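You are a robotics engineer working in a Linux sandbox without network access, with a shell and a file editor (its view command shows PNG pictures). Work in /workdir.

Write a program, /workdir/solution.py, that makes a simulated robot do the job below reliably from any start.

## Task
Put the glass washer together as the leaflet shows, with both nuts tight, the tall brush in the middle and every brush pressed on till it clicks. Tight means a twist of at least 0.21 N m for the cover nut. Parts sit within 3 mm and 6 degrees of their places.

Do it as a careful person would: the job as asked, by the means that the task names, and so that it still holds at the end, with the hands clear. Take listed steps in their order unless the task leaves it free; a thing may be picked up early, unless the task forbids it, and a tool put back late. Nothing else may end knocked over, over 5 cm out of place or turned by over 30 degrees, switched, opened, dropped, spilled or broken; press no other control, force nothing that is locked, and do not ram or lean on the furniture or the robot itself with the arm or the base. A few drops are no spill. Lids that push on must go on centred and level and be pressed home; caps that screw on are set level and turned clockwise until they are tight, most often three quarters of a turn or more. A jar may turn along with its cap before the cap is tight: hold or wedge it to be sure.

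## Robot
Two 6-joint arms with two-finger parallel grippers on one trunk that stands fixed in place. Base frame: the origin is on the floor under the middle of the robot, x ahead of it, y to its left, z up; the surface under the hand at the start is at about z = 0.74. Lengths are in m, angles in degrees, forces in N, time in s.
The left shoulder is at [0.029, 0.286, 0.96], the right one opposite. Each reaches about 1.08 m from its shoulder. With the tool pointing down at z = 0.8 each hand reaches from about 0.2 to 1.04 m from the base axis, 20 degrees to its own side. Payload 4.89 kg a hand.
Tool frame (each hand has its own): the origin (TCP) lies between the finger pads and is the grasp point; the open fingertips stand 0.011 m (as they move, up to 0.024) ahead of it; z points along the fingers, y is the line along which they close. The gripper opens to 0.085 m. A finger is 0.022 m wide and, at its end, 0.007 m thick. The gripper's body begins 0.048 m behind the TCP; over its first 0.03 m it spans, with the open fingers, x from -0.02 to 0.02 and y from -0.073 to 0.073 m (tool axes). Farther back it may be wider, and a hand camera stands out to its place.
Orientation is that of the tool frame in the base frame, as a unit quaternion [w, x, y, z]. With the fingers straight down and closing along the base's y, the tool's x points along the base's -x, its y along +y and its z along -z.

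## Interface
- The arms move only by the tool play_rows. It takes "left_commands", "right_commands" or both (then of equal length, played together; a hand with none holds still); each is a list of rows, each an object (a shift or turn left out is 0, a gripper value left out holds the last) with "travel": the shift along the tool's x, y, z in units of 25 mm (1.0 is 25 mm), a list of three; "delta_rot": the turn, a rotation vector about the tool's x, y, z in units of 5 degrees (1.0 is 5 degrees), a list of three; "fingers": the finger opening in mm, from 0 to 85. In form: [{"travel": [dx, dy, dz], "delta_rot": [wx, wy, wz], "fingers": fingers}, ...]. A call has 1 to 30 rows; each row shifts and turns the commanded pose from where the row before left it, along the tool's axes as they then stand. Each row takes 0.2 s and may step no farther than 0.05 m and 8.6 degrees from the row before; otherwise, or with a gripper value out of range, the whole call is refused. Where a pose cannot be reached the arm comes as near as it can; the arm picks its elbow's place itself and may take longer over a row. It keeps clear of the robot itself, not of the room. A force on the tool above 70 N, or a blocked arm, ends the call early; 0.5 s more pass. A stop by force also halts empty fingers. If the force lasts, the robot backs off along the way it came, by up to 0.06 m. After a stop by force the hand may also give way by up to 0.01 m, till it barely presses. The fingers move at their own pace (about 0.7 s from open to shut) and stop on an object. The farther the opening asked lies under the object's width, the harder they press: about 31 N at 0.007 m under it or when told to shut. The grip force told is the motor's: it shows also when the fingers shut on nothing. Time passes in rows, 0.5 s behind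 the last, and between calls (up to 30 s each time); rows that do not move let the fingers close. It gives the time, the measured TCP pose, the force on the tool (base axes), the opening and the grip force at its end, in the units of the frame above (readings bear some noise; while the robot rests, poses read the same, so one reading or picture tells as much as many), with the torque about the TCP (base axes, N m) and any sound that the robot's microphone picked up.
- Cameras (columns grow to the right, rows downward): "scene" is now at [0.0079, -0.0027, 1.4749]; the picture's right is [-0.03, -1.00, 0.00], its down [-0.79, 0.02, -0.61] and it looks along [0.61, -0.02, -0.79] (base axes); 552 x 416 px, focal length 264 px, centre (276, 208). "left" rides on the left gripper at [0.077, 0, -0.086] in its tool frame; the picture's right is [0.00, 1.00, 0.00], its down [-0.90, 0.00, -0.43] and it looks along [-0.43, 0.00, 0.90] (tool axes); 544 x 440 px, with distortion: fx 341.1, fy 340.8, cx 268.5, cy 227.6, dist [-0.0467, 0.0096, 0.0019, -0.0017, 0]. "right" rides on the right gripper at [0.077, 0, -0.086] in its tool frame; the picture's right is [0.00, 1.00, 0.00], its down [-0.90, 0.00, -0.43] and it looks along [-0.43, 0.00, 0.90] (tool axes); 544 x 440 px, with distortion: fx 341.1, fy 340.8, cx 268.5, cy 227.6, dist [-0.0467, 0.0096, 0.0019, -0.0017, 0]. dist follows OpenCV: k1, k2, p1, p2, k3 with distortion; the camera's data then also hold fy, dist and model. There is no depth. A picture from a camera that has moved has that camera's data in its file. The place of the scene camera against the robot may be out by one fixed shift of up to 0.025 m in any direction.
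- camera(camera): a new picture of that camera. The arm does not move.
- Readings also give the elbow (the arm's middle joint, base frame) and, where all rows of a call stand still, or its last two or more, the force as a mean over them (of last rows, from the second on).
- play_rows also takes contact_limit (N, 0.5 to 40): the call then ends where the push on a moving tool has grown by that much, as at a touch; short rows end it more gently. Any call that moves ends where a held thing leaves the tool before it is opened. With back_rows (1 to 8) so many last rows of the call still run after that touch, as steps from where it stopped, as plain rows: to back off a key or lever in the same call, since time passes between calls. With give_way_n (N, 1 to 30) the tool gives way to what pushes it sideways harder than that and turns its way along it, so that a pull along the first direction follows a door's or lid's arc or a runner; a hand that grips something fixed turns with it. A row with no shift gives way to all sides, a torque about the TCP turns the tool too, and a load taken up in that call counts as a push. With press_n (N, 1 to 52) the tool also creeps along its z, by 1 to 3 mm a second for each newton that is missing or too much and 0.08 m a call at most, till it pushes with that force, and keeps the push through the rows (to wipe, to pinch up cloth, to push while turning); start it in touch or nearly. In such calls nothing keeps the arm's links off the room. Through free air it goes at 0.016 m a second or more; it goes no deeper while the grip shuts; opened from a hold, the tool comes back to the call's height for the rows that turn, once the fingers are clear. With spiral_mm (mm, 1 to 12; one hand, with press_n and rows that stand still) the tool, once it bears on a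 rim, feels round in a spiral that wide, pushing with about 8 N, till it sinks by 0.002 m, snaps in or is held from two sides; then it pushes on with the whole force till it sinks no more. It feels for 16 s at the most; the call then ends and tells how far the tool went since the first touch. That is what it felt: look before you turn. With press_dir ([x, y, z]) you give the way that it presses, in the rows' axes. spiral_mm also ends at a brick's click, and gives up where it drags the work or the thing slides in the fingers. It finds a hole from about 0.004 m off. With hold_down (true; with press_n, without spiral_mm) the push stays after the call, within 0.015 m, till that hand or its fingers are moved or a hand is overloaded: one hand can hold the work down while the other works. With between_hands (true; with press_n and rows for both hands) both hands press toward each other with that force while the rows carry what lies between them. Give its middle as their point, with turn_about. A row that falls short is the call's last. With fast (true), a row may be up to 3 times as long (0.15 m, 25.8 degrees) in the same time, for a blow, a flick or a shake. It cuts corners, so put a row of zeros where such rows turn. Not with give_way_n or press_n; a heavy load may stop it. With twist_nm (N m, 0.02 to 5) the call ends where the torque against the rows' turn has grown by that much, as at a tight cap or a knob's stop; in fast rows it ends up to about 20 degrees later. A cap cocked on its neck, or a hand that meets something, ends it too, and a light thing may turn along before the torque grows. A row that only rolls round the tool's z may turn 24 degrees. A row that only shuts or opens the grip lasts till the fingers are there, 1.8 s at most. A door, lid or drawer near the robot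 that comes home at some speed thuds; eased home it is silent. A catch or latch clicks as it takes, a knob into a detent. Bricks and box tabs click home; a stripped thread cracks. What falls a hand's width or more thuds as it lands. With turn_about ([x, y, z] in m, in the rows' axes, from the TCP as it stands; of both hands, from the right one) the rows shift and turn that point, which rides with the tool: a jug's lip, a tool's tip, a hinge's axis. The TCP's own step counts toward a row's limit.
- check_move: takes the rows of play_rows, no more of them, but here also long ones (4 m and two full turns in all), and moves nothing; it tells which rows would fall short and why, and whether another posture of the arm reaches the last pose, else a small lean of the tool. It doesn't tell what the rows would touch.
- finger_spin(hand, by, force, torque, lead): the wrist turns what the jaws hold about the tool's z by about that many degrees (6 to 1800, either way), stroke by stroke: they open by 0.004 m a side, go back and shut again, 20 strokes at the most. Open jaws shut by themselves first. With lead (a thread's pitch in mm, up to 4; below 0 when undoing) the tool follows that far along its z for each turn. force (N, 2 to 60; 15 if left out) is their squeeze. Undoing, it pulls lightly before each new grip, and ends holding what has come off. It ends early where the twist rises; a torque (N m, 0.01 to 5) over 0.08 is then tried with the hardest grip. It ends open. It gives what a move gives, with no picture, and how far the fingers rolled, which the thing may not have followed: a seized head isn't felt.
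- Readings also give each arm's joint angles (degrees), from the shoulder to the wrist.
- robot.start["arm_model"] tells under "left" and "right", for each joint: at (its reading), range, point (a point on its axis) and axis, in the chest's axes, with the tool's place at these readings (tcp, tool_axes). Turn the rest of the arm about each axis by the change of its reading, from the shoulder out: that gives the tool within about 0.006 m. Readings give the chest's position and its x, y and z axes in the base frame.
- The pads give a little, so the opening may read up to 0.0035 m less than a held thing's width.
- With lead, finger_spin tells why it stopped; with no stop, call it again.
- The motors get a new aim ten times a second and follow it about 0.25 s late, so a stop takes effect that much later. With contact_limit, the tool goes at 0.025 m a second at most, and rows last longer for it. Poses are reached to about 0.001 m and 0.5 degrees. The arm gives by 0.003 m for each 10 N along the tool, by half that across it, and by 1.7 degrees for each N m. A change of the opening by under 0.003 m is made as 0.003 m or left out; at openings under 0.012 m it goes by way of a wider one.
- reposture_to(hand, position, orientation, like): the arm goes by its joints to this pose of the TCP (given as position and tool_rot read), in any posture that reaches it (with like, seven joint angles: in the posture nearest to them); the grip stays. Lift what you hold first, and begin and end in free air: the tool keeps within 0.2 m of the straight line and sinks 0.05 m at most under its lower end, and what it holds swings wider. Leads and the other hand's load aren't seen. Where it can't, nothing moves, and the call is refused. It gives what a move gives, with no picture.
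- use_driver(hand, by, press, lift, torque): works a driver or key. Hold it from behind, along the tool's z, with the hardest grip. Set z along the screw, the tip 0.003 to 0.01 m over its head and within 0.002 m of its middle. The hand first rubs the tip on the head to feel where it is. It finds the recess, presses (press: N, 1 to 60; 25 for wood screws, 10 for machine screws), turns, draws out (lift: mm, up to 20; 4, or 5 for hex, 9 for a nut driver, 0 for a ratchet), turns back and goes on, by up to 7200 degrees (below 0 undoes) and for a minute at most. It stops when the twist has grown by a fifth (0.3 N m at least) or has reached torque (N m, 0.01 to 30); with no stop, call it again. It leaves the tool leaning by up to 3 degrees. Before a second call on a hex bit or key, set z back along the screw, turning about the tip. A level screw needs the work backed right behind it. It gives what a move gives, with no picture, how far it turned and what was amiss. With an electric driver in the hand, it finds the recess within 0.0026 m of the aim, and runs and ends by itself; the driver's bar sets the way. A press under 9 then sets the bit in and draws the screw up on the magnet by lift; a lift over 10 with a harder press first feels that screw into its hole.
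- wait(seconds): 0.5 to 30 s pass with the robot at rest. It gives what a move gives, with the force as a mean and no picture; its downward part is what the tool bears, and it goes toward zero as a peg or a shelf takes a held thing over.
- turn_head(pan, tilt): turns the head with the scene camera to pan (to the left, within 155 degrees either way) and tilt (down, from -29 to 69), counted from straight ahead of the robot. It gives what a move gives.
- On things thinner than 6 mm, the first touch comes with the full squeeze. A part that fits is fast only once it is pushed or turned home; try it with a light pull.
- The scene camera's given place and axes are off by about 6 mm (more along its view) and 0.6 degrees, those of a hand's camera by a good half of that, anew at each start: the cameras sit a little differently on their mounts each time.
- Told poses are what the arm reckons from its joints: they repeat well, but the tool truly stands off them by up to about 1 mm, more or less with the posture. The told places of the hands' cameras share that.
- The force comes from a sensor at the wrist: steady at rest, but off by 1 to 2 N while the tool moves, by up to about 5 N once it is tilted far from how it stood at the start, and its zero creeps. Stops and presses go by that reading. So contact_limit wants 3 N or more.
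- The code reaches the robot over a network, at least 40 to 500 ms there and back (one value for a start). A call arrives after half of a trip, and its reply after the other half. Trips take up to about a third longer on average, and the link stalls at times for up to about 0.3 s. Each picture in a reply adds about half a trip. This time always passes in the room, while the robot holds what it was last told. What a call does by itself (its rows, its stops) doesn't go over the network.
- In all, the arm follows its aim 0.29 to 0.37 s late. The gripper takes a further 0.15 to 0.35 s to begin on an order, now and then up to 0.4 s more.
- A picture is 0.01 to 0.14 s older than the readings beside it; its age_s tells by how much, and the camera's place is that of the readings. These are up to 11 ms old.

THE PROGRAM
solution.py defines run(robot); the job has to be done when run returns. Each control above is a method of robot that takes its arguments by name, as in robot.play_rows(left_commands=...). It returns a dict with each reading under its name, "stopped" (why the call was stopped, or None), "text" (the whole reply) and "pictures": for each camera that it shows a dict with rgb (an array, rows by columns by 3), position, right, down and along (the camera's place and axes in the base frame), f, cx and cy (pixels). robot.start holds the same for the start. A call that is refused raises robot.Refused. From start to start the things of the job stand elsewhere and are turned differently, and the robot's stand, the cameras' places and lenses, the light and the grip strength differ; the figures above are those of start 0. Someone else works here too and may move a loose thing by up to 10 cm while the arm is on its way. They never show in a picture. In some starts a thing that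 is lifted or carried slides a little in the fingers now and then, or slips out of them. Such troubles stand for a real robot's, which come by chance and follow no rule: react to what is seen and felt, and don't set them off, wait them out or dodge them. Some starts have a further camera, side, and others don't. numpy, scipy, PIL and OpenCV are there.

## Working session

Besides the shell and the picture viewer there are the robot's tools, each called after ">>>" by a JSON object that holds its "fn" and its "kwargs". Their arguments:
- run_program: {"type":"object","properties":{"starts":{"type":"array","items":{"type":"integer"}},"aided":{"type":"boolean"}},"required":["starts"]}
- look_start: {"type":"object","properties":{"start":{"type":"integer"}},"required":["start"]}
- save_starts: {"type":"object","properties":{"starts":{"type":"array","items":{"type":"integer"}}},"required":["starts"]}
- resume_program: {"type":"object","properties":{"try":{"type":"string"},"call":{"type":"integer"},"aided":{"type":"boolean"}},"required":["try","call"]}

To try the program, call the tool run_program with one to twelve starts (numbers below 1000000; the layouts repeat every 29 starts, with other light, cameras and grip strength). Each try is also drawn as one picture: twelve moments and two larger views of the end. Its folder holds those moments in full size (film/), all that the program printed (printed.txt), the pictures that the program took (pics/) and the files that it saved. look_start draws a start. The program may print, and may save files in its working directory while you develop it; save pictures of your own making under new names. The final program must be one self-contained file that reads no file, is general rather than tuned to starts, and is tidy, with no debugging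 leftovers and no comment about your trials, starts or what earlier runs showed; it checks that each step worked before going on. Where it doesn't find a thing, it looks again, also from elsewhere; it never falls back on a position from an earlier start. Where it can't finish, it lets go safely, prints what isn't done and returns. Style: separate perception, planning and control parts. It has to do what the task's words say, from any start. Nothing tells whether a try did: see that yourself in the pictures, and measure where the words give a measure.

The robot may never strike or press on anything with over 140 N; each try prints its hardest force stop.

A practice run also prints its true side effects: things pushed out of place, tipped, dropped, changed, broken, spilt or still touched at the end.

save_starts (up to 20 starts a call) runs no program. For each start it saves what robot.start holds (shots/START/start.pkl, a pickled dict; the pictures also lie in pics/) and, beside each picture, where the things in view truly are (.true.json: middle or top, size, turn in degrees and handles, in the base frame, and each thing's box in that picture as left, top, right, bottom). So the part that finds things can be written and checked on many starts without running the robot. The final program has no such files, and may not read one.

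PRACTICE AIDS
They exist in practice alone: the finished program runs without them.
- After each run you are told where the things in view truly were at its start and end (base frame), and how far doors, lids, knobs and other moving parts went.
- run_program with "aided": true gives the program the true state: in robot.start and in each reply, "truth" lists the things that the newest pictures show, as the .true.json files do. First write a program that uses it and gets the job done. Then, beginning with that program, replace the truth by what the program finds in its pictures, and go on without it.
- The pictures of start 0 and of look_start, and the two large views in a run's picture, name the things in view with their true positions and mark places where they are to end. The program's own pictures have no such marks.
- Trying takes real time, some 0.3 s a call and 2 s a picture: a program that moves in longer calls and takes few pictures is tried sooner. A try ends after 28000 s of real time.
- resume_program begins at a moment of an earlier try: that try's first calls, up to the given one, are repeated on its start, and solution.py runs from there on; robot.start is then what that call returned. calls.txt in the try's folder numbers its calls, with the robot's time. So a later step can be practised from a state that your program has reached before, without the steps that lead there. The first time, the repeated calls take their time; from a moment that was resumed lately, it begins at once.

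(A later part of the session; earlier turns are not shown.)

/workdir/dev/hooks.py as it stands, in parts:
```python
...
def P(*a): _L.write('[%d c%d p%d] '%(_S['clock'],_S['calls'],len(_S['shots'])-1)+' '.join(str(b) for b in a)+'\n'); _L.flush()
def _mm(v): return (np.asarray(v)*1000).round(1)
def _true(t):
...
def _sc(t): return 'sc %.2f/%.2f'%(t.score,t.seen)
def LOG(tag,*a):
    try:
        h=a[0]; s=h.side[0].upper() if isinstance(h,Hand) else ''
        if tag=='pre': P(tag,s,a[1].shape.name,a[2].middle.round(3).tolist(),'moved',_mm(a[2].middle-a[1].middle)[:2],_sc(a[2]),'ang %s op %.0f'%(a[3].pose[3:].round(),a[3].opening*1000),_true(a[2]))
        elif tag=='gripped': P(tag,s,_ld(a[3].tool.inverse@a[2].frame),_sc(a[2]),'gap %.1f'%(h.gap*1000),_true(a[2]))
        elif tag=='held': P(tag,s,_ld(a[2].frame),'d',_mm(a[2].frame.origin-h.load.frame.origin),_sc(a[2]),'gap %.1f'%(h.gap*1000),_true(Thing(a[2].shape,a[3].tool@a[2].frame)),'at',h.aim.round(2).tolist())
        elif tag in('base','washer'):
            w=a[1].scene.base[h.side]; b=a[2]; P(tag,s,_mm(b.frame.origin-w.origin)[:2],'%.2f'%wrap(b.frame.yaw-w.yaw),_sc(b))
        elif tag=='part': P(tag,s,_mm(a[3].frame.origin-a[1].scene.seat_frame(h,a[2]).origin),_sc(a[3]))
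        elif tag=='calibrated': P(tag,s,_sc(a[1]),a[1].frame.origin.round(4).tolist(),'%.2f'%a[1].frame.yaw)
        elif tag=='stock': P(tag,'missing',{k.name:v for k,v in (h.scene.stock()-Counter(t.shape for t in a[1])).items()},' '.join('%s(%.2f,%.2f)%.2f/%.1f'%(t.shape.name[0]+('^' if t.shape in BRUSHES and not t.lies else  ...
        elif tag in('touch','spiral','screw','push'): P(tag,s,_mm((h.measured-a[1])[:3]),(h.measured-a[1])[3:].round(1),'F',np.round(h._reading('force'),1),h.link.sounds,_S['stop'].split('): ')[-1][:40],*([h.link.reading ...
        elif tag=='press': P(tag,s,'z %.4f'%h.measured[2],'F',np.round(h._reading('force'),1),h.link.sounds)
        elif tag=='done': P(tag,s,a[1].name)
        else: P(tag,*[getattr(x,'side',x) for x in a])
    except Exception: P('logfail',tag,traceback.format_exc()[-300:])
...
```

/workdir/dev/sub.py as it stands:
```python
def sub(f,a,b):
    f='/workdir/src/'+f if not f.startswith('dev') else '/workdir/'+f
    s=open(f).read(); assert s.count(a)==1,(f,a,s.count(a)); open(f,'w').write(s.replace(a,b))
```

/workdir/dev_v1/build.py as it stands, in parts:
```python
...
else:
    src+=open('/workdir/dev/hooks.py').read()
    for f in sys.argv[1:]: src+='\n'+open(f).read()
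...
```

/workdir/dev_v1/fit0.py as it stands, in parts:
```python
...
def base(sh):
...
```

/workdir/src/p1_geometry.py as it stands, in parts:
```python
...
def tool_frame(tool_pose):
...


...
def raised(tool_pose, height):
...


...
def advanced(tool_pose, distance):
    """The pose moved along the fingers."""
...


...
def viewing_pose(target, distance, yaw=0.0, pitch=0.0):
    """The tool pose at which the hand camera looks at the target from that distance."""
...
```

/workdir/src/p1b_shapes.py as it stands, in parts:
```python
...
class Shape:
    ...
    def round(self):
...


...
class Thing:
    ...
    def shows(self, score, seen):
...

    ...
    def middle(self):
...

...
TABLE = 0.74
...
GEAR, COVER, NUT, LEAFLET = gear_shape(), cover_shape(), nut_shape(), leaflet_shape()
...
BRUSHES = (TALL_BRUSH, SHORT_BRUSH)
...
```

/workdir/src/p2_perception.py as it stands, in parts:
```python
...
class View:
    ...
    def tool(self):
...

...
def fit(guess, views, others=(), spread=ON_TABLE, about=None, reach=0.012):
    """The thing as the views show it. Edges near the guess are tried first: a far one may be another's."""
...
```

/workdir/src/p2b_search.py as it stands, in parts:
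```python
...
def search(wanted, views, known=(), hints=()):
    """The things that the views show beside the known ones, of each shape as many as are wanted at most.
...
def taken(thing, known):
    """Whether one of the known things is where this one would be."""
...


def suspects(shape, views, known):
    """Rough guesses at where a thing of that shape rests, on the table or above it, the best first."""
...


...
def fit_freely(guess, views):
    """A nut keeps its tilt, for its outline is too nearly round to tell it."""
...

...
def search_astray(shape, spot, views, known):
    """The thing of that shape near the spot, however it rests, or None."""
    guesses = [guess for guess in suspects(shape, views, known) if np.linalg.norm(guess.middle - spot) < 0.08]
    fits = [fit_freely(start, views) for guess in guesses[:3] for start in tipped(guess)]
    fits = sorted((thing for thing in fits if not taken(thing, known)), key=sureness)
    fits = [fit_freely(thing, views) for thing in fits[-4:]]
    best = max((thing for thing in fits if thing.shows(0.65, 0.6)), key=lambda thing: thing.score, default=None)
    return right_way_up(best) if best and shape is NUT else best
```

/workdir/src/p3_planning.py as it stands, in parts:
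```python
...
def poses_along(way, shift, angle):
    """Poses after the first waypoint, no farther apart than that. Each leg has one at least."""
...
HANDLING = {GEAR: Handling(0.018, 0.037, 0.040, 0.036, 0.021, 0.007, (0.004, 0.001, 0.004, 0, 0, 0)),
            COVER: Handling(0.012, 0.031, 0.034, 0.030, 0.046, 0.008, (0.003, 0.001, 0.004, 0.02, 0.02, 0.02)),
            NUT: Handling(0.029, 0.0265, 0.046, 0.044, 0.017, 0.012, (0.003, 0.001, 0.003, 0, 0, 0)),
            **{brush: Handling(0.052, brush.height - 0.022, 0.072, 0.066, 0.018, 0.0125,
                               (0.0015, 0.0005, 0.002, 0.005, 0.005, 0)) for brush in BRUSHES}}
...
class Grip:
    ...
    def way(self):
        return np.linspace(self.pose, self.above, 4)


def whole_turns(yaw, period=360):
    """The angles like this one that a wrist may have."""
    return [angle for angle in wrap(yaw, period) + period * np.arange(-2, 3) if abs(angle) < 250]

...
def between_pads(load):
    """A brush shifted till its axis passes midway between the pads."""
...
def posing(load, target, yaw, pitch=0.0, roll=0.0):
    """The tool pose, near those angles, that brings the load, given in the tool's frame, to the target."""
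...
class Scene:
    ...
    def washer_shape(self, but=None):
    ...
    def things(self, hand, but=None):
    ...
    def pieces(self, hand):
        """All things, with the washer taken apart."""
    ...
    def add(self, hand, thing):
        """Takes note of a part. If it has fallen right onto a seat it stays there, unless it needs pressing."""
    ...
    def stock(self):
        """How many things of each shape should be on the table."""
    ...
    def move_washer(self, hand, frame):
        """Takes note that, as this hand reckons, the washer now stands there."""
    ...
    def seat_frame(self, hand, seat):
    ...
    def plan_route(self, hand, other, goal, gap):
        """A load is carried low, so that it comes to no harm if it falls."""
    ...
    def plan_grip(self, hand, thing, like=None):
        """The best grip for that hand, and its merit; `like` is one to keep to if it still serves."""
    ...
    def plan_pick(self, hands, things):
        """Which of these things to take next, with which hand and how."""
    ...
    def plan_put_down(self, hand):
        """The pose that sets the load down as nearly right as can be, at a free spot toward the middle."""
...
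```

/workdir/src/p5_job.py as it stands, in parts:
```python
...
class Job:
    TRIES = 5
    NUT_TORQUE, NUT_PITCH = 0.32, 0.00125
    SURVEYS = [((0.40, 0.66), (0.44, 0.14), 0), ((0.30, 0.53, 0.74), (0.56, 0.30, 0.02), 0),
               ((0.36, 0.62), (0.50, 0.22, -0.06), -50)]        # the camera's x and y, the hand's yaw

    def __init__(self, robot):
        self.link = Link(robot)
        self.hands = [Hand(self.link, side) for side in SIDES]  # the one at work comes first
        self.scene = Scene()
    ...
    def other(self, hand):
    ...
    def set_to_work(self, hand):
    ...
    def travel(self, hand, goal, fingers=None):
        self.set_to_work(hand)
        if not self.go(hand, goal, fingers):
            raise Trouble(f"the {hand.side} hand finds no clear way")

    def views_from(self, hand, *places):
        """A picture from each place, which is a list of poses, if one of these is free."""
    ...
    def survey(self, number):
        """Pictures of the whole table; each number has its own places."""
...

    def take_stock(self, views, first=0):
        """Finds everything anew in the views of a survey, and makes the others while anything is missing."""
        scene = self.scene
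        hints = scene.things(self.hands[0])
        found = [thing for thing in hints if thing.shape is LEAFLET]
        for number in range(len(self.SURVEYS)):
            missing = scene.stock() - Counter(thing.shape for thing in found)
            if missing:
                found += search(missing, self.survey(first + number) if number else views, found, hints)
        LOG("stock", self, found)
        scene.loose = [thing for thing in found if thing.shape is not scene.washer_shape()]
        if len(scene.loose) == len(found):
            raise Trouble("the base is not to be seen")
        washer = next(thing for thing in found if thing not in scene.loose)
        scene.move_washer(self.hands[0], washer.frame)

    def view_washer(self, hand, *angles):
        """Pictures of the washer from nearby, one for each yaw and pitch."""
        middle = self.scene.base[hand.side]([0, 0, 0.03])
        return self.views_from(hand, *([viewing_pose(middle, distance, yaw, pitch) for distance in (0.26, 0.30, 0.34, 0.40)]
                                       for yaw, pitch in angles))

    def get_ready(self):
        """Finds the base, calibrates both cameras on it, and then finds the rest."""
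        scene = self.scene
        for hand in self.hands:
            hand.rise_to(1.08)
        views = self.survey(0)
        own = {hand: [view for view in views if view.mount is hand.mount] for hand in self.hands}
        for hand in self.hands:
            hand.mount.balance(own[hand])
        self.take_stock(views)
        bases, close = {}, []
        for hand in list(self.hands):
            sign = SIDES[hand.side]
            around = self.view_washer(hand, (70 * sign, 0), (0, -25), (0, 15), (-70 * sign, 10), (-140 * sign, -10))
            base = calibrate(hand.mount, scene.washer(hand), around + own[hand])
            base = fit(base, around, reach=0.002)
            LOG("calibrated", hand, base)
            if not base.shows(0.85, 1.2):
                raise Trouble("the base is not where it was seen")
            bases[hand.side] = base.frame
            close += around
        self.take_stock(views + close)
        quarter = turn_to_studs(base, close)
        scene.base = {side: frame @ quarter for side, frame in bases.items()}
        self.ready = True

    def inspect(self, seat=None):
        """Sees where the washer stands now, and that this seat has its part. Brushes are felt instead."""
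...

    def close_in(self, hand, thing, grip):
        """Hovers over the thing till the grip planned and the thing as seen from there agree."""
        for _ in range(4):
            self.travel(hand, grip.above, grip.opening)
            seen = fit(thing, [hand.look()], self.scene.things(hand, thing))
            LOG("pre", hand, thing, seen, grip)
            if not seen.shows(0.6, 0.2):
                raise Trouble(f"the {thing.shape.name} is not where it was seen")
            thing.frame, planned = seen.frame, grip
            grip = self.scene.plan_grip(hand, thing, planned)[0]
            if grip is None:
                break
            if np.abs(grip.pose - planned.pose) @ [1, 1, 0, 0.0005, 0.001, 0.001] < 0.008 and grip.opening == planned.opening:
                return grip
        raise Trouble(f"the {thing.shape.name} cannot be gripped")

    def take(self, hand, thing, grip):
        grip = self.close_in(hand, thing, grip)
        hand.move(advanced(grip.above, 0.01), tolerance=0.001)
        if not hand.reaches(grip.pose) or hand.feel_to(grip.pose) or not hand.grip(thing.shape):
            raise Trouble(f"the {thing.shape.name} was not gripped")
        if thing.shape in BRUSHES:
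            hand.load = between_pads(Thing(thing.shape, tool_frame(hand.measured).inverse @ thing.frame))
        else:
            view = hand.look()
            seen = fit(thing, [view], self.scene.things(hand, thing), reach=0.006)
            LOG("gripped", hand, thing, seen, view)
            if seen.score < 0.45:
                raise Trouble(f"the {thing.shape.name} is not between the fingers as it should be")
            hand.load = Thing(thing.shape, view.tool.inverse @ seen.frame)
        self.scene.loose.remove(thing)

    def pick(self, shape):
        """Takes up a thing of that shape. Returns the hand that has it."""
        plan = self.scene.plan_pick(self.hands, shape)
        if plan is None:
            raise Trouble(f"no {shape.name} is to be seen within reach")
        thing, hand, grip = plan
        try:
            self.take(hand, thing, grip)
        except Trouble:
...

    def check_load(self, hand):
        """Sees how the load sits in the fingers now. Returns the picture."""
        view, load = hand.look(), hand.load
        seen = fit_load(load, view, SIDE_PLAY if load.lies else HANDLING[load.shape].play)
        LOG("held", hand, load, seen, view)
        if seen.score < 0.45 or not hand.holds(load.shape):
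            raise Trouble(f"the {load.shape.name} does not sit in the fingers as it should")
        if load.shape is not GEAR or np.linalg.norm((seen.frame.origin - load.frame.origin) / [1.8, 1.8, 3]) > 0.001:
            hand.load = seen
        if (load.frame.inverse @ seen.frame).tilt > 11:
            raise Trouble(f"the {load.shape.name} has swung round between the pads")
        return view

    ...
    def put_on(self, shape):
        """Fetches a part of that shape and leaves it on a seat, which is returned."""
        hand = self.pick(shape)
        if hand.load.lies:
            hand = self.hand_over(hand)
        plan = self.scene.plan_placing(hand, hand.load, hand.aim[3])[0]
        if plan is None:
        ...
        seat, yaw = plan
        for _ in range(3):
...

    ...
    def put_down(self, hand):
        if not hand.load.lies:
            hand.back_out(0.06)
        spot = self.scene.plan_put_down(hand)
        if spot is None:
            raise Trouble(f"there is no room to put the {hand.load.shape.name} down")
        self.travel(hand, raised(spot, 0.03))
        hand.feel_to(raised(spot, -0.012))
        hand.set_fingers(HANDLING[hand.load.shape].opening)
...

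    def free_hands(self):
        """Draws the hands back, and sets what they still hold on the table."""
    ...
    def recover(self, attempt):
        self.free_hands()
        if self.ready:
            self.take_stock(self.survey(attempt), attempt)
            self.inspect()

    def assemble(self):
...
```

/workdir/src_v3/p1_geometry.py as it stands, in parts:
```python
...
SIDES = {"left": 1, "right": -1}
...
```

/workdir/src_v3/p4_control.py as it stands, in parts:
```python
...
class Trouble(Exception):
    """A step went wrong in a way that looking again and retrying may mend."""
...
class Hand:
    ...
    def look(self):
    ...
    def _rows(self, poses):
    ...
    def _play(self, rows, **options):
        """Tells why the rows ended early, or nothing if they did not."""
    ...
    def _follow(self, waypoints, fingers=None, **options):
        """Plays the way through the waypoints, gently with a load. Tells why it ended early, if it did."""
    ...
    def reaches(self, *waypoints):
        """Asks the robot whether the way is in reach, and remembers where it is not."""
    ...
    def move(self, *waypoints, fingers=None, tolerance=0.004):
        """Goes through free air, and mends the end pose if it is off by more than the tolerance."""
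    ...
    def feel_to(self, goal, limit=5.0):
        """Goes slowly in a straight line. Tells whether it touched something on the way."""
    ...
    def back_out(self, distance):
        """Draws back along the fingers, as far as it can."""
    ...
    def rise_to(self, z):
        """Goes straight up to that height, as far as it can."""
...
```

```bash
cd /workdir && python - <<'E'
exec(open('/workdir/dev/sub.py').read())
sub('p2b_search.py','''    fits = sorted((thing for thing in fits if not taken(thing, known)), key=sureness)
    fits = [fit_freely(thing, views) for thing in fits[-4:]]
    best = max((thing for thing in fits if thing.shows(0.65, 0.6)), key=lambda thing: thing.score, default=None)
''','''    fits = [thing for thing in fits if thing.floor > TABLE - 0.007 and not taken(thing, known)]
    fits = [fit_freely(thing, views) for thing in sorted(fits, key=sureness)[-4:]]
    best = max((thing for thing in fits if thing.shows(0.65, 0.6)), key=sureness, default=None)
''')
s=open('src/p5_job.py').read()
a=s.index('    def take_stock'); b=s.index('    def get_ready')
s=s[:a]+'''    def take_stock(self, views, first=0):
        """Finds everything anew in the views of a survey, and makes the others while anything is missing."""
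        scene = self.scene
        hints = [thing for thing in scene.things(self.hands[0]) if not thing.astray]
        found = [thing for thing in hints if thing.shape is LEAFLET]
        for number in range(len(self.SURVEYS)):
            missing = scene.stock() - Counter(thing.shape for thing in found)
            if missing:
                found += search(missing, self.survey(first + number) if number else views, found, hints)
        LOG("stock", self, found)
        scene.loose = [thing for thing in found if thing.shape is not scene.washer_shape()]
        washers = [thing for thing in found if thing not in scene.loose]
        if washers:
            scene.move_washer(self.hands[0], washers[0].frame)
        elif not self.ready:
            raise Trouble("the base is not to be seen")

    def view_spot(self, hand, spot, *angles):
        """Pictures of a spot from nearby, one for each yaw and pitch."""
        places = ([viewing_pose(spot, distance, *pair) for distance in (0.26, 0.30, 0.34, 0.40)] for pair in angles)
        return self.views_from(hand, *places)

    def view_washer(self, hand, *angles):
        return self.view_spot(hand, self.scene.base[hand.side]([0, 0, 0.03]), *angles)

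    def examine(self, guess):
        """Looks from all round for a part near the guess, and sees how it rests. Returns it, or None."""
        hand = max(self.hands, key=lambda hand: SIDES[hand.side] * guess.middle[1])
        views = self.view_spot(hand, guess.middle, (120, 0), (0, 10), (0, -30), (-120, 0))
        known = [thing for thing in self.scene.pieces(hand) if thing is not guess]
        thing = search_astray(guess.shape, guess.middle, views, known) if len(views) > 1 else None
        LOG("examined", hand, guess, thing, len(views))
        return thing

    def find_strays(self, views, before):
        """Examines the parts that are not where they were before, and the likely places of missing ones."""
        scene = self.scene
        for thing in [thing for thing in scene.loose if thing.shape in HANDLING and not taken(thing, before)]:
            seen = self.examine(thing)
            if seen and seen.astray:
                scene.loose[scene.loose.index(thing)] = seen
        for shape in (scene.stock() - Counter(thing.shape for thing in scene.loose)).elements():
            if shape in HANDLING:
                guesses = suspects(shape, views, scene.pieces(self.hands[0]))[:3]
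                seen = next(filter(None, map(self.examine, guesses)), None)
                if seen:
                    scene.add(self.hands[0], seen)

'''+s[b:]
a=s.index('    def close_in'); b=s.index('    def check_load')
s=s[:a]+'''    def close_in(self, hand, thing, grip):
        """Hovers over the thing till the grip planned and the thing as seen from there agree."""
        for _ in range(4):
            self.travel(hand, grip.above, grip.opening)
            seen = fit(thing, [hand.look()], [] if thing.astray else self.scene.things(hand, thing))
            LOG("pre", hand, thing, seen, grip)
            if not seen.shows(0.6, 0.2):
                raise Trouble(f"the {thing.shape.name} is not where it was seen")
            thing.frame, planned = seen.frame, grip
            grip = self.scene.plan_grip(hand, thing, planned)[0]
            if grip is None:
                break
            if grip.is_like(planned):
                return grip
        raise Trouble(f"the {thing.shape.name} cannot be gripped")

    def take(self, hand, thing, grip):
        grip = self.close_in(hand, thing, grip)
        hand.move(advanced(grip.above, 0.01), tolerance=0.001)
        if not hand.reaches(grip.pose) or hand.feel_to(grip.pose) or not hand.grip(thing.shape):
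            raise Trouble(f"the {thing.shape.name} was not gripped")
        load = Thing(thing.shape, tool_frame(hand.measured).inverse @ thing.frame)
        if thing.shape in BRUSHES:
            load = between_pads(load)
        elif not thing.astray:
            view = hand.look()
            seen = fit(thing, [view], self.scene.things(hand, thing), reach=0.006)
            LOG("gripped", hand, thing, seen, view)
            if seen.score < 0.45:
                raise Trouble(f"the {thing.shape.name} is not between the fingers as it should be")
            load.frame = view.tool.inverse @ seen.frame
        if thing.astray and hand.feel_to(raised(hand.aim, 0.012), limit=12):
            raise Trouble(f"the {thing.shape.name} is stuck")
        hand.load = load

    def pick(self, things):
        """Takes up one of these things. Returns the hand that has it, or None if none can be gripped."""
        plan = self.scene.plan_pick(self.hands, things)
        if plan is None:
            return None
        thing, hand, grip = plan
        try:
            self.take(hand, thing, grip)
        except Trouble:
            self.scene.failed.append(grip.pose)
            raise
        finally:
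            self.scene.loose.remove(thing)
        hand.move(raised(hand.aim, 0.025))
        return hand

'''+s[b:]
open('src/p5_job.py','w').write(s)
sub('p3_planning.py','''        return np.linspace(self.pose, self.above, 4)
''','''        return np.linspace(self.pose, self.above, 4)

    def is_like(self, other):
        apart = np.abs(self.pose - other.pose) @ [1, 1, 0, 0.0005, 0.001, 0.001]
        return apart < 0.008 and self.opening == other.opening
''')
sub('p5_job.py','''        hand = self.pick(shape)
        if hand.load.lies:''','''        hand = self.pick([thing for thing in self.scene.loose if thing.shape is shape and not thing.astray])
        if hand is None:
            raise Trouble(f"no {shape.name} is to be had")
        if hand.load.lies:''')
sub('p5_job.py','''        if not hand.load.lies:
            hand.back_out(0.06)
        spot = self.scene.plan_put_down(hand)
        if spot is None:
            raise Trouble(f"there is no room to put the {hand.load.shape.name} down")
        self.travel(hand, raised(spot, 0.03))
''','''        """The load may hang lower than is known, so it is carried with some height to spare."""
        hand.rise_to(hand.aim[2] + 0.035)
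        spot = self.scene.plan_put_down(hand)
        if spot is None:
            raise Trouble(f"there is no room to put the {hand.load.shape.name} down")
        self.travel(hand, raised(spot, 0.06))
''')
sub('p5_job.py','''        self.free_hands()
        if self.ready:
            self.take_stock(self.survey(attempt), attempt)
            self.inspect()
''','''        """Frees the hands and finds everything anew. A part astray is taken up, for the next try to set down."""
        self.free_hands()
        if self.ready:
            before = [thing for thing in self.scene.loose if not thing.astray]
            views = self.survey(attempt)
            self.take_stock(views, attempt)
            self.find_strays(views, before)
            if self.pick([thing for thing in self.scene.loose if thing.astray]):
                raise Trouble("a part has fallen awry")
            self.inspect()
''')
sub('p5_job.py','TRIES = 5','TRIES = 8')
sub('dev/hooks.py',"        elif tag=='done'","""        elif tag=='examined': P(tag,s,a[1].shape.name,a[1].middle.round(3).tolist(),'%.2f'%a[1].score,'n',a[3],a[2] and 'moved %s %s tilt %.0f floor %.1f astray %d %s'%(_mm(a[2].middle-a[1].middle),_sc(a[2]),a[2].frame.tilt,(a[2].floor-TABLE)*1000,a[2].astray,_true(a[2])))
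        elif tag=='done'""")
E
cat > dev/x_slip.py <<'E'
# practice: the program opens its own fingers on the way to a seat, and has to recover
_I={'rng':None,'n':0}
_hover=Job.hover
def _hover2(j,hand,seat,yaw):
    if _I['rng'] is None: _I['rng']=np.random.default_rng(int(abs(j.scene.base['left'].origin[0])*1e6)+SEED)
    rng=_I['rng']; shape=seat.shape
    if rng.random()<CHANCE[shape.paint] and _I.get(len(j.scene.filled),0)<1:
        _I[len(j.scene.filled)]=1
        goal=raised(posing(hand.load,j.scene.seat_frame(hand,seat),yaw),HANDLING[shape].entry+0.015)
        j.set_to_work(hand); way=j.scene.plan_route(hand,j.other(hand),goal,hand.gap)
        poses=poses_along([hand.aim,*way],0.025,4.4); k=max(len(poses)-1-int(rng.integers(0,7)),0)
        if k>6: hand._follow(list(poses[:k-5]))
        rows=hand._rows(poses[max(k-5,0) if k>6 else 0:k+1]); rows[max(len(rows)-2,0)]['fingers']=HANDLING[shape].width*1000+5
        hand._play(rows); hand.aim=hand.measured; hand._play([{}]*3)
        raise Trouble('INJECTED drop of %s, %d rows before the end'%(shape.name,len(poses)-1-k))
    return _hover(j,hand,seat,yaw)
Job.hover=_hover2
SEED=0
CHANCE={'cream':0.3,'teal':0.4,'yellow':0.6,'black':0.3}
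E
python dev/build.py dev/x_slip.py && python dev/t_astray.py 021 start1/ && cat dev/t_plan.py | head -40
```

```text
1935 lines
start1/0 nut tilt 180 | rank [0] [0.88, 0.41, 0.37] n 3 | sc 1.00/2.8 tilt 180 floor -0.2 astray 1 err [-1.2  0.8  0.3] 1+1s
exec(open('/workdir/dev/lib.py').read())
L=pickle.load(open('dev/layouts.pkl','rb'))
class R: pass
for k in ([int(a) for a in sys.argv[1:]] or range(29)):
    r=R(); r.start=pickle.load(open(f'shots/{k}/start.pkl','rb')); j=Job(r); S=j.scene
    T=[true_thing(t) for t in L[k]]; B=[t for t in T if t.shape is BASE][0]
    S.loose=[t for t in T if t is not B]; S.base={s:B.frame for s in SIDES}
    home=lambda h:pose([0.40,0.62*SIDES[h.side],1.10])
    out=[]; t0=time.time()
    def go(h,goal,gap,tag):
        t=time.time(); w=S.plan_route(h,j.other(h),goal,gap); t=time.time()-t
        if w is None: out.append('NOWAY '+tag)
        elif h.load:
            low=min(max((tool_frame(p)(h.load.points[::5]))[:,2].min() for p in w)-TABLE,1)
            if low>0.125: out.append('%s high %.0f'%(tag,low*1000))
        if t>4: out.append('%s %.0fs'%(tag,t))
        h.aim=goal
    for seat0 in SEATS:
        sh=seat0.shape
        for h in j.hands: h.aim=home(h); h.load=None
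        if not any(t.shape is sh for t in S.loose): S.filled.append([s for s in SEATS if s.shape is sh and s not in S.filled][0]); continue
        plan=S.plan_pick(j.hands,sh)
        if plan is None: out.append('FAIL '+sh.name); S.loose.remove([t for t in S.loose if t.shape is sh][0]); S.filled.append([s for s in SEATS if s.shape is sh and s not in S.filled][0]); continue
        t,h,g=plan; go(h,g.above,g.opening,'to '+sh.name)
        room=S.space(h,t).room(g.way,body_of(g.opening)); h.load=Thing(sh,tool_frame(g.pose).inverse@t.frame); S.loose.remove(t); h.aim=raised(g.pose,0.025)
        if room<0.008 or g.pose[4:].any() or t.middle[1]*SIDES[h.side]<-0.1: out.append('%s:%s(%.2f,%.2f) %s r%.0f'%(sh.name,h.side[0],*t.middle[:2],g.pose[3:].round(),room*1000))
        if S.plan_put_down(h) is None: out.append('NOPUT '+sh.name)
        if t.lies:
            o=j.other(h); h.load=between_pads(h.load); gv=S.plan_handover(h,o)
            if gv is None: out.append('NOHANDOVER')
            else:
                if gv[2]>0.83: out.append('ho z %.2f'%gv[2])
                go(h,gv,0.052,'give'); tk=taking_pose(o.side,Thing(sh,tool_frame(gv)@h.load.frame)); go(o,advanced(tk,-0.08),0.08,'take')
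                o.aim=tk; o.load=held_by_top(sh); h.load=None; h.aim=advanced(gv,-0.08); go(h,home(h),0.08,'park')
                h=o
        pl=S.plan_placing(h,h.load,h.aim[3])[0]
        if pl is None: out.append('NOPLACE '+sh.name); S.filled.append([s for s in SEATS if s.shape is sh and s not in S.filled][0]); continue
        seat,yaw=pl; go(h,raised(posing(h.load,S.seat_frame(h,seat),yaw),HANDLING[sh].entry+0.015),HANDLING[sh].width,'put '+seat.name)
        S.filled.append(seat)
        if sh is NUT:
```

```bash
cd /workdir && python - <<'E'
exec(open('/workdir/dev/sub.py').read())
sub('p5_job.py','''        hand.rise_to(hand.aim[2] + 0.035)
''','''        self.set_to_work(hand)
        hand.rise_to(hand.aim[2] + 0.05)
''')
sub('dev/t_plan.py','S.plan_pick(j.hands,sh)','S.plan_pick(j.hands,[t for t in S.loose if t.shape is sh])')
E
python dev/build.py dev/x_slip.py && timeout 560 python dev/t_plan.py 0 4 9 11 15 28
```

```text
1936 lines
0 60s tighten (True, np.float64(45.0)) | ho z 0.85 | put short brush 3 high 133 | put short brush 3 8s
4 46s tighten (True, np.float64(45.0)) | tighten (True, np.float64(30.0)) | ho z 0.85 | put short brush 3 high 200 | put short brush 3 6s
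9 49s gear:l(0.30,0.32) [  0. -10.   0.] r30 | tighten (True, np.float64(75.0)) | ho z 0.85 | put short brush 1 high 133
11 61s tighten (True, np.float64(45.0)) | tighten (True, np.float64(45.0)) | ho z 0.85 | put short brush 1 high 184 | put short brush 1 10s
15 37s gear:l(0.29,0.28) [  0. -10.   0.] r30 | tighten (False, np.float64(15.0))
28 33s tighten (True, np.float64(45.0)) | nut:r(0.32,-0.36) [  0. -10.   0.] r30 | tighten (True, np.float64(30.0)) | ho z 0.85
```

>>> {"fn": "run_program", "kwargs": {"starts": [0,1,2,3,4,5,6,7,10,11], "aided": true}}

```text
start 0: the program ran to its end; ended at 2513 s after 1539 calls; force stops 0; side effects: none; picture: runs/022_start0/film.png
truly, at the start (base frame, m): glass washer base middle [0.571, -0.046, 0.767], turned -113.0 degrees; brush gear middle [0.606, 0.212, 0.769], turned 31.0 degrees; brush gear middle [0.42, 0.182, 0.769], turned 33.0 degrees; brush gear middle [0.603, -0.405, 0.769], turned 18.0 degrees; brush gear middle [0.436, -0.252, 0.769], turned 178.0 degrees; brush gear middle [0.551, -0.252, 0.769], turned -56.0 degrees; gear cover middle [0.476, 0.398, 0.753], turned 172.0 degrees; tall brush middle [0.459, -0.461, 0.766], turned 164.0 degrees; short brush middle [0.785, -0.424, 0.766], turned -38.0 degrees; short brush middle [0.676, -0.27, 0.766], turned 37.0 degrees; short brush middle [0.673, 0.368, 0.766], turned 2.0 degrees; short brush middle [0.702, 0.51, 0.766], turned 52.0 degrees; cover nut middle [0.375, 0.091, 0.749], turned 6.0 degrees; cover nut middle [0.772, -0.213, 0.749], turned 178.0 degrees; leaflet middle [0.918, 0.031, 0.873], turned -90.0 degrees
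truly, at the end (base frame, m): glass washer base middle [0.571, -0.045, 0.767], turned -113.0 degrees; brush gear middle [0.571, -0.045, 0.789], turned 30.0 degrees; brush gear middle [0.598, -0.11, 0.789], turned -11.0 degrees; brush gear middle [0.507, -0.072, 0.789], turned 18.0 degrees; brush gear middle [0.544, 0.019, 0.789], turned 133.0 degrees; brush gear middle [0.636, -0.019, 0.789], turned -60.0 degrees; gear cover middle [0.571, -0.045, 0.785], turned -113.0 degrees; tall brush middle [0.571, -0.045, 0.878], turned -89.0 degrees; short brush middle [0.598, -0.11, 0.858], turned 92.0 degrees; short brush middle [0.507, -0.072, 0.858], turned -89.0 degrees; short brush middle [0.636, -0.019, 0.858], turned -86.0 degrees; short brush middle [0.719, -0.034, 0.765], turned -43.0 degrees; cover nut middle [0.542, -0.115, 0.785], turned -17.0 degrees; cover nut middle [0.6, 0.024, 0.785], turned 151.0 degrees
Gave up because no short brush is to be had. Not done: short brush 4.

start 1: the program ran to its end; ended at 3125 s after 1835 calls; force stops 0; side effects: washer brush2 on the floor; picture: runs/022_start1/film.png
truly, at the start (base frame, m): glass washer base middle [0.389, -0.126, 0.767], turned 95.0 degrees; brush gear middle [0.372, 0.077, 0.769], turned 159.0 degrees; brush gear middle [0.355, 0.276, 0.769], turned 52.0 degrees; brush gear middle [0.793, -0.282, 0.769], turned 143.0 degrees; brush gear middle [0.461, -0.331, 0.769], turned 176.0 degrees; brush gear middle [0.718, -0.435, 0.769], turned 23.0 degrees; gear cover middle [0.595, 0.129, 0.753], turned 87.0 degrees; tall brush middle [0.511, -0.54, 0.766], turned 47.0 degrees; short brush middle [0.591, -0.388, 0.766], turned -46.0 degrees; short brush middle [0.586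, -0.269, 0.766], turned 13.0 degrees; short brush middle [0.63, 0.347, 0.766], turned 150.0 degrees; short brush middle [0.391, 0.409, 0.766], turned -61.0 degrees; cover nut middle [0.593, -0.072, 0.749], turned 107.0 degrees; cover nut middle [0.527, -0.061, 0.749], turned 77.0 degrees; leaflet middle [0.865, 0.042, 0.873], turned -97.0 degrees
truly, at the end (base frame, m): glass washer base middle [0.389, -0.126, 0.767], turned 95.0 degrees; brush gear middle [0.443, -0.171, 0.789], turned 37.0 degrees; brush gear middle [0.344, -0.18, 0.789], turned 173.0 degrees; brush gear middle [0.336, -0.081, 0.789], turned 161.0 degrees; brush gear middle [0.434, -0.072, 0.789], turned 38.0 degrees; gear cover middle [0.389, -0.126, 0.785], turned 95.0 degrees; tall brush middle [0.388, -0.127, 0.878], turned 21.0 degrees; short brush middle [0.443, -0.171, 0.858], turned -30.0 degrees; short brush middle [0.336, -0.081, 0.858], turned 75.0 degrees; short brush middle [0.344, -0.18, 0.858], turned -58.0 degrees; cover nut middle [0.382, -0.052, 0.785], turned 85.0 degrees; cover nut middle [0.395, -0.201, 0.785], turned 50.0 degrees
Gave up because no short brush is to be had. Not done: short brush 3.

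start 2: the program ran to its end; ended at 2045 s after 935 calls; force stops 0; side effects: none; picture: runs/022_start2/film.png
truly, at the start (base frame, m): glass washer base middle [0.571, -0.006, 0.767], turned -91.0 degrees; brush gear middle [0.724, 0.062, 0.769], turned -168.0 degrees; brush gear middle [0.414, -0.147, 0.769], turned 8.0 degrees; brush gear middle [0.528, -0.283, 0.769], turned -135.0 degrees; gear cover middle [0.664, 0.229, 0.753], turned -81.0 degrees; tall brush middle [0.657, -0.467, 0.766], turned 78.0 degrees; short brush middle [0.482, -0.407, 0.766], turned 44.0 degrees; short brush middle [0.683, -0.198, 0.766], turned 162.0 degrees; short brush middle [0.805, 0.407, 0.766], turned -139.0 degrees; short brush middle [0.609, 0.416, 0.766], turned -102.0 degrees; cover nut middle [0.742, -0.298, 0.749], turned 55.0 degrees; cover nut middle [0.75, -0.12, 0.749], turned -180.0 degrees; leaflet middle [0.903, 0.091, 0.873], turned -90.0 degrees
truly, at the end (base frame, m): glass washer base middle [0.574, -0.009, 0.767], turned -93.0 degrees; brush gear middle [0.528, 0.043, 0.789], turned 99.0 degrees; brush gear middle [0.62, -0.062, 0.789], turned 95.0 degrees; brush gear middle [0.574, -0.009, 0.789], turned -170.0 degrees; brush gear middle [0.626, 0.038, 0.789], turned 21.0 degrees; brush gear middle [0.522, -0.056, 0.789], turned -81.0 degrees; gear cover middle [0.574, -0.01, 0.785], turned -94.0 degrees; tall brush middle [0.574, -0.009, 0.878], turned -92.0 degrees; short brush middle [0.522, -0.056, 0.858], turned -78.0 degrees; short brush middle [0.528, 0.043, 0.858], turned -61.0 degrees; short brush middle [0.626, 0.038, 0.858], turned 97.0 degrees; short brush middle [0.62, -0.062, 0.858], turned 72.0 degrees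; cover nut middle [0.569, -0.084, 0.785], turned 156.0 degrees

start 3: the program ran to its end; ended at 2138 s after 1447 calls; force stops 0; side effects: none; picture: runs/022_start3/film.png
truly, at the start (base frame, m): glass washer base middle [0.561, 0.066, 0.767], turned -89.0 degrees; brush gear middle [0.448, 0.268, 0.769], turned 52.0 degrees; brush gear middle [0.44, 0.429, 0.769], turned 92.0 degrees; brush gear middle [0.614, -0.177, 0.769], turned -164.0 degrees; brush gear middle [0.404, 0.03, 0.769], turned 156.0 degrees; brush gear middle [0.695, -0.342, 0.769], turned 47.0 degrees; gear cover middle [0.678, 0.277, 0.753], turned -89.0 degrees; tall brush middle [0.471, -0.143, 0.766], turned -114.0 degrees; short brush middle [0.532, -0.376, 0.766], turned -144.0 degrees; short brush middle [0.721, -0.231, 0.766], turned -176.0 degrees; short brush middle [0.743, 0.465, 0.766], turned -167.0 degrees; short brush middle [0.566, 0.504, 0.766], turned 88.0 degrees; cover nut middle [0.757, -0.045, 0.749], turned 179.0 degrees; cover nut middle [0.659, -0.101, 0.749], turned -101.0 degrees; leaflet middle [0.917, 0.126, 0.873], turned -87.0 degrees
truly, at the end (base frame, m): glass washer base middle [0.56, 0.066, 0.767], turned -89.0 degrees; brush gear middle [0.561, 0.066, 0.789], turned 52.0 degrees; brush gear middle [0.51, 0.115, 0.789], turned 77.0 degrees; brush gear middle [0.611, 0.017, 0.789], turned -179.0 degrees; brush gear middle [0.61, 0.116, 0.789], turned 171.0 degrees; brush gear middle [0.511, 0.015, 0.789], turned 62.0 degrees; gear cover middle [0.561, 0.066, 0.785], turned -89.0 degrees; tall brush middle [0.471, -0.143, 0.766], turned -114.0 degrees; short brush middle [0.532, -0.376, 0.766], turned -144.0 degrees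; short brush middle [0.721, -0.231, 0.766], turned -176.0 degrees; short brush middle [0.743, 0.465, 0.766], turned -167.0 degrees; short brush middle [0.566, 0.504, 0.766], turned 88.0 degrees; cover nut middle [0.561, -0.009, 0.785], turned 154.0 degrees; cover nut middle [0.612, 0.139, 0.791], turned 105.0 degrees
Gave up because no nut is to be had. Not done: nut 2, the tall brush, short brush 1, short brush 2, short brush 3, short brush 4.

start 4: the program ran to its end; ended at 2026 s after 984 calls; force stops 0; side effects: none; picture: runs/022_start4/film.png
truly, at the start (base frame, m): glass washer base middle [0.47, -0.068, 0.767], turned -86.0 degrees; brush gear middle [0.637, -0.055, 0.769], turned 6.0 degrees; brush gear middle [0.4, 0.346, 0.769], turned 153.0 degrees; brush gear middle [0.734, -0.392, 0.769], turned 163.0 degrees; brush gear middle [0.31, -0.186, 0.769], turned -163.0 degrees; brush gear middle [0.278, -0.011, 0.769], turned -9.0 degrees; gear cover middle [0.554, 0.156, 0.753], turned -9.0 degrees; tall brush middle [0.517, -0.468, 0.766], turned 49.0 degrees; short brush middle [0.37, -0.475, 0.766], turned 64.0 degrees; short brush middle [0.405, -0.33, 0.766], turned 11.0 degrees; short brush middle [0.6, 0.327, 0.798], turned -71.0 degrees; short brush middle [0.5, 0.35, 0.798], turned -109.0 degrees; cover nut middle [0.543, -0.212, 0.749], turned -50.0 degrees; cover nut middle [0.592, -0.323, 0.749], turned 43.0 degrees; leaflet middle [0.812, -0.042, 0.873], turned -88.0 degrees
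truly, at the end (base frame, m): glass washer base middle [0.47, -0.068, 0.767], turned -87.0 degrees; brush gear middle [0.417, -0.021, 0.789], turned 138.0 degrees; brush gear middle [0.47, -0.068, 0.789], turned 163.0 degrees; brush gear middle [0.523, -0.115, 0.789], turned -176.0 degrees; brush gear middle [0.424, -0.121, 0.789], turned 6.0 degrees; gear cover middle [0.47, -0.068, 0.785], turned -87.0 degrees; tall brush middle [0.47, -0.068, 0.878], turned -90.0 degrees; short brush middle [0.523, -0.115, 0.858], turned 60.0 degrees; short brush middle [0.417, -0.021, 0.858], turned -104.0 degrees; short brush middle [0.517, -0.016, 0.858], turned -41.0 degrees; short brush middle [0.424, -0.121, 0.858], turned -79.0 degrees; cover nut middle [0.465, 0.007, 0.785], turned -48.0 degrees; cover nut middle [0.474, -0.143, 0.785], turned 18.0 degrees

start 5: the program ran to its end; ended at 1615 s after 874 calls; force stops 0; side effects: none; picture: runs/022_start5/film.png
truly, at the start (base frame, m): glass washer base middle [0.56, -0.098, 0.767], turned -89.0 degrees; brush gear middle [0.904, -0.396, 0.769], turned 112.0 degrees; brush gear middle [0.714, -0.412, 0.769], turned -38.0 degrees; gear cover middle [0.67, 0.125, 0.753], turned -87.0 degrees; tall brush middle [0.496, -0.629, 0.766], turned -53.0 degrees; short brush middle [0.548, -0.459, 0.766], turned 139.0 degrees; short brush middle [0.76, -0.125, 0.766], turned -41.0 degrees; short brush middle [0.697, 0.313, 0.766], turned 51.0 degrees; cover nut middle [0.785, -0.262, 0.749], turned 154.0 degrees; cover nut middle [0.774, -0.029, 0.749], turned -17.0 degrees; leaflet middle [0.943, -0.039, 0.873], turned -88.0 degrees
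truly, at the end (base frame, m): glass washer base middle [0.559, -0.097, 0.767], turned -89.0 degrees; brush gear middle [0.51, -0.148, 0.789], turned 116.0 degrees; brush gear middle [0.559, -0.098, 0.789], turned 172.0 degrees; brush gear middle [0.608, -0.047, 0.789], turned 127.0 degrees; brush gear middle [0.509, -0.049, 0.789], turned -77.0 degrees; brush gear middle [0.609, -0.147, 0.789], turned -53.0 degrees; gear cover middle [0.558, -0.098, 0.785], turned -89.0 degrees; tall brush middle [0.559, -0.098, 0.878], turned -90.0 degrees; short brush middle [0.609, -0.147, 0.858], turned -105.0 degrees; short brush middle [0.509, -0.049, 0.858], turned -105.0 degrees; short brush middle [0.51, -0.148, 0.858], turned 106.0 degrees; short brush middle [0.608, -0.047, 0.858], turned 97.0 degrees; cover nut middle [0.56, -0.172, 0.785], turned 130.0 degrees; cover nut middle [0.558, -0.022, 0.785], turned 8.0 degrees

start 6: the program ran to its end; ended at 2364 s after 1340 calls; force stops 0; side effects: none; picture: runs/022_start6/film.png
truly, at the start (base frame, m): glass washer base middle [0.46, 0.05, 0.767], turned -90.0 degrees; brush gear middle [0.563, 0.428, 0.769], turned -101.0 degrees; brush gear middle [0.694, -0.263, 0.769], turned -1.0 degrees; gear cover middle [0.579, 0.26, 0.753], turned 175.0 degrees; tall brush middle [0.62, -0.37, 0.766], turned 15.0 degrees; short brush middle [0.445, -0.243, 0.766], turned 121.0 degrees; short brush middle [0.562, -0.176, 0.766], turned 166.0 degrees; short brush middle [0.732, 0.404, 0.766], turned 89.0 degrees; short brush middle [0.456, 0.466, 0.766], turned -77.0 degrees; cover nut middle [0.595, -0.075, 0.749], turned 95.0 degrees; cover nut middle [0.639, 0.031, 0.749], turned 85.0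 degrees; leaflet middle [0.819, 0.017, 0.873], turned -86.0 degrees
truly, at the end (base frame, m): glass washer base middle [0.46, 0.05, 0.767], turned -90.0 degrees; brush gear middle [0.46, 0.05, 0.789], turned 77.0 degrees; brush gear middle [0.411, 0.001, 0.789], turned 14.0 degrees; brush gear middle [0.509, 0.1, 0.789], turned 82.0 degrees; brush gear middle [0.509, 0.0, 0.789], turned 92.0 degrees; gear cover middle [0.46, 0.049, 0.785], turned 90.0 degrees; tall brush middle [0.46, 0.05, 0.878], turned -89.0 degrees; short brush middle [0.41, 0.1, 0.858], turned -99.0 degrees; short brush middle [0.509, 0.0, 0.858], turned 177.0 degrees; short brush middle [0.509, 0.1, 0.858], turned 104.0 degrees; short brush middle [0.411, 0.001, 0.858], turned 110.0 degrees; cover nut middle [0.46, -0.025, 0.785], turned 72.0 degrees

start 7: the program ran to its end; ended at 1817 s after 829 calls; force stops 0; side effects: none; picture: runs/022_start7/film.png
truly, at the start (base frame, m): glass washer base middle [0.527, 0.032, 0.767], turned 102.0 degrees; brush gear middle [0.487, 0.469, 0.769], turned -69.0 degrees; brush gear middle [0.51, 0.268, 0.769], turned 180.0 degrees; brush gear middle [0.726, -0.153, 0.769], turned -175.0 degrees; brush gear middle [0.646, -0.477, 0.769], turned 174.0 degrees; brush gear middle [0.429, -0.266, 0.769], turned -111.0 degrees; gear cover middle [0.678, 0.276, 0.753], turned -93.0 degrees; tall brush middle [0.684, -0.359, 0.766], turned 9.0 degrees; short brush middle [0.572, -0.26, 0.766], turned 85.0 degrees; short brush middle [0.764, -0.25, 0.766], turned -141.0 degrees; short brush middle [0.645, 0.464, 0.766], turned -114.0 degrees; short brush middle [0.4, 0.269, 0.766], turned 140.0 degrees; cover nut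 middle [0.773, 0.038, 0.749], turned 79.0 degrees; cover nut middle [0.783, -0.029, 0.749], turned -1.0 degrees
truly, at the end (base frame, m): glass washer base middle [0.527, 0.033, 0.767], turned 102.0 degrees; brush gear middle [0.468, 0.071, 0.789], turned -68.0 degrees; brush gear middle [0.488, -0.026, 0.789], turned -121.0 degrees; brush gear middle [0.585, -0.006, 0.789], turned -111.0 degrees; gear cover middle [0.527, 0.033, 0.785], turned -78.0 degrees; tall brush middle [0.527, 0.032, 0.878], turned -90.0 degrees; short brush middle [0.488, -0.026, 0.858], turned -60.0 degrees; short brush middle [0.565, 0.091, 0.858], turned -59.0 degrees; short brush middle [0.585, -0.006, 0.858], turned 75.0 degrees; short brush middle [0.468, 0.071, 0.858], turned 89.0 degrees; cover nut middle [0.542, -0.041, 0.785], turned 60.0 degrees; cover nut middle [0.511, 0.106, 0.785], turned -29.0 degrees

start 10: the program ran to its end; ended at 1843 s after 1345 calls; force stops 0; side effects: none; picture: runs/022_start10/film.png
truly, at the start (base frame, m): glass washer base middle [0.447, -0.075, 0.767], turned -97.0 degrees; brush gear middle [0.377, 0.113, 0.769], turned 14.0 degrees; brush gear middle [0.662, -0.255, 0.769], turned 166.0 degrees; gear cover middle [0.533, 0.196, 0.753], turned -91.0 degrees; tall brush middle [0.649, -0.422, 0.766], turned -31.0 degrees; short brush middle [0.64, 0.4, 0.766], turned -118.0 degrees; short brush middle [0.43, 0.407, 0.766], turned 168.0 degrees; cover nut middle [0.588, -0.044, 0.749], turned -90.0 degrees; cover nut middle [0.673, 0.008, 0.749], turned 22.0 degrees; leaflet middle [0.824, 0.029, 0.873], turned -84.0 degrees
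truly, at the end (base frame, m): glass washer base middle [0.447, -0.075, 0.767], turned -97.0 degrees; brush gear middle [0.392, -0.119, 0.789], turned 29.0 degrees; brush gear middle [0.403, -0.02, 0.789], turned -5.0 degrees; brush gear middle [0.447, -0.075, 0.789], turned 166.0 degrees; brush gear middle [0.478, -0.158, 0.802], turned -175.0 degrees; brush gear middle [0.501, -0.031, 0.789], turned -138.0 degrees; gear cover middle [0.533, 0.196, 0.753], turned -91.0 degrees; tall brush middle [0.649, -0.422, 0.766], turned -31.0 degrees; short brush middle [0.418, -0.471, 0.766], turned 84.0 degrees; short brush middle [0.422, -0.244, 0.766], turned 20.0 degrees; short brush middle [0.64, 0.4, 0.766], turned -118.0 degrees; short brush middle [0.43, 0.407, 0.766], turned 168.0 degrees; cover nut middle [0.588, -0.044, 0.749], turned -90.0 degrees; cover nut middle [0.673, 0.008, 0.749], turned 22.0 degrees
Gave up because no gear is to be had. Not done: gear 2, the cover, nut 1, nut 2, the tall brush, short brush 1, short brush 2, short brush 3, short brush 4.

start 11: the program ran to its end; ended at 2033 s after 962 calls; force stops 0; side effects: none; picture: runs/022_start11/film.png
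truly, at the start (base frame, m): glass washer base middle [0.515, -0.013, 0.767], turned -156.0 degrees; brush gear middle [0.309, 0.131, 0.769], turned 138.0 degrees; brush gear middle [0.331, 0.257, 0.769], turned 28.0 degrees; brush gear middle [0.309, -0.065, 0.769], turned -83.0 degrees; brush gear middle [0.421, -0.256, 0.769], turned 85.0 degrees; brush gear middle [0.323, -0.277, 0.769], turned 2.0 degrees; gear cover middle [0.582, 0.221, 0.753], turned -88.0 degrees; tall brush middle [0.538, -0.495, 0.766], turned -78.0 degrees; short brush middle [0.376, -0.491, 0.766], turned -70.0 degrees; short brush middle [0.447, -0.356, 0.766], turned -170.0 degrees; short brush middle [0.774, 0.345, 0.766], turned 65.0 degrees; short brush middle [0.526, 0.414, 0.766], turned 75.0 degrees; cover nut middle [0.561, -0.341, 0.749], turned -106.0 degrees; cover nut middle [0.633, -0.337, 0.749], turned -61.0 degrees; leaflet middle [0.817, -0.027, 0.873], turned -97.0 degrees
truly, at the end (base frame, m): glass washer base middle [0.514, -0.013, 0.767], turned -156.0 degrees; brush gear middle [0.515, -0.014, 0.789], turned 138.0 degrees; brush gear middle [0.449, 0.012, 0.789], turned 28.0 degrees; brush gear middle [0.489, -0.078, 0.789], turned -17.0 degrees; brush gear middle [0.54, 0.051, 0.789], turned 130.0 degrees; brush gear middle [0.58, -0.039, 0.789], turned 10.0 degrees; gear cover middle [0.515, -0.014, 0.785], turned 23.0 degrees; tall brush middle [0.515, -0.014, 0.878], turned -90.0 degrees; short brush middle [0.449, 0.012, 0.858], turned -91.0 degrees; short brush middle [0.58, -0.039, 0.858], turned -91.0 degrees; short brush middle [0.54, 0.051, 0.858], turned 125.0 degrees; short brush middle [0.489, -0.078, 0.858], turned 129.0 degrees; cover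 nut middle [0.583, 0.017, 0.785], turned 128.0 degrees; cover nut middle [0.446, -0.044, 0.785], turned -126.0 degrees
```

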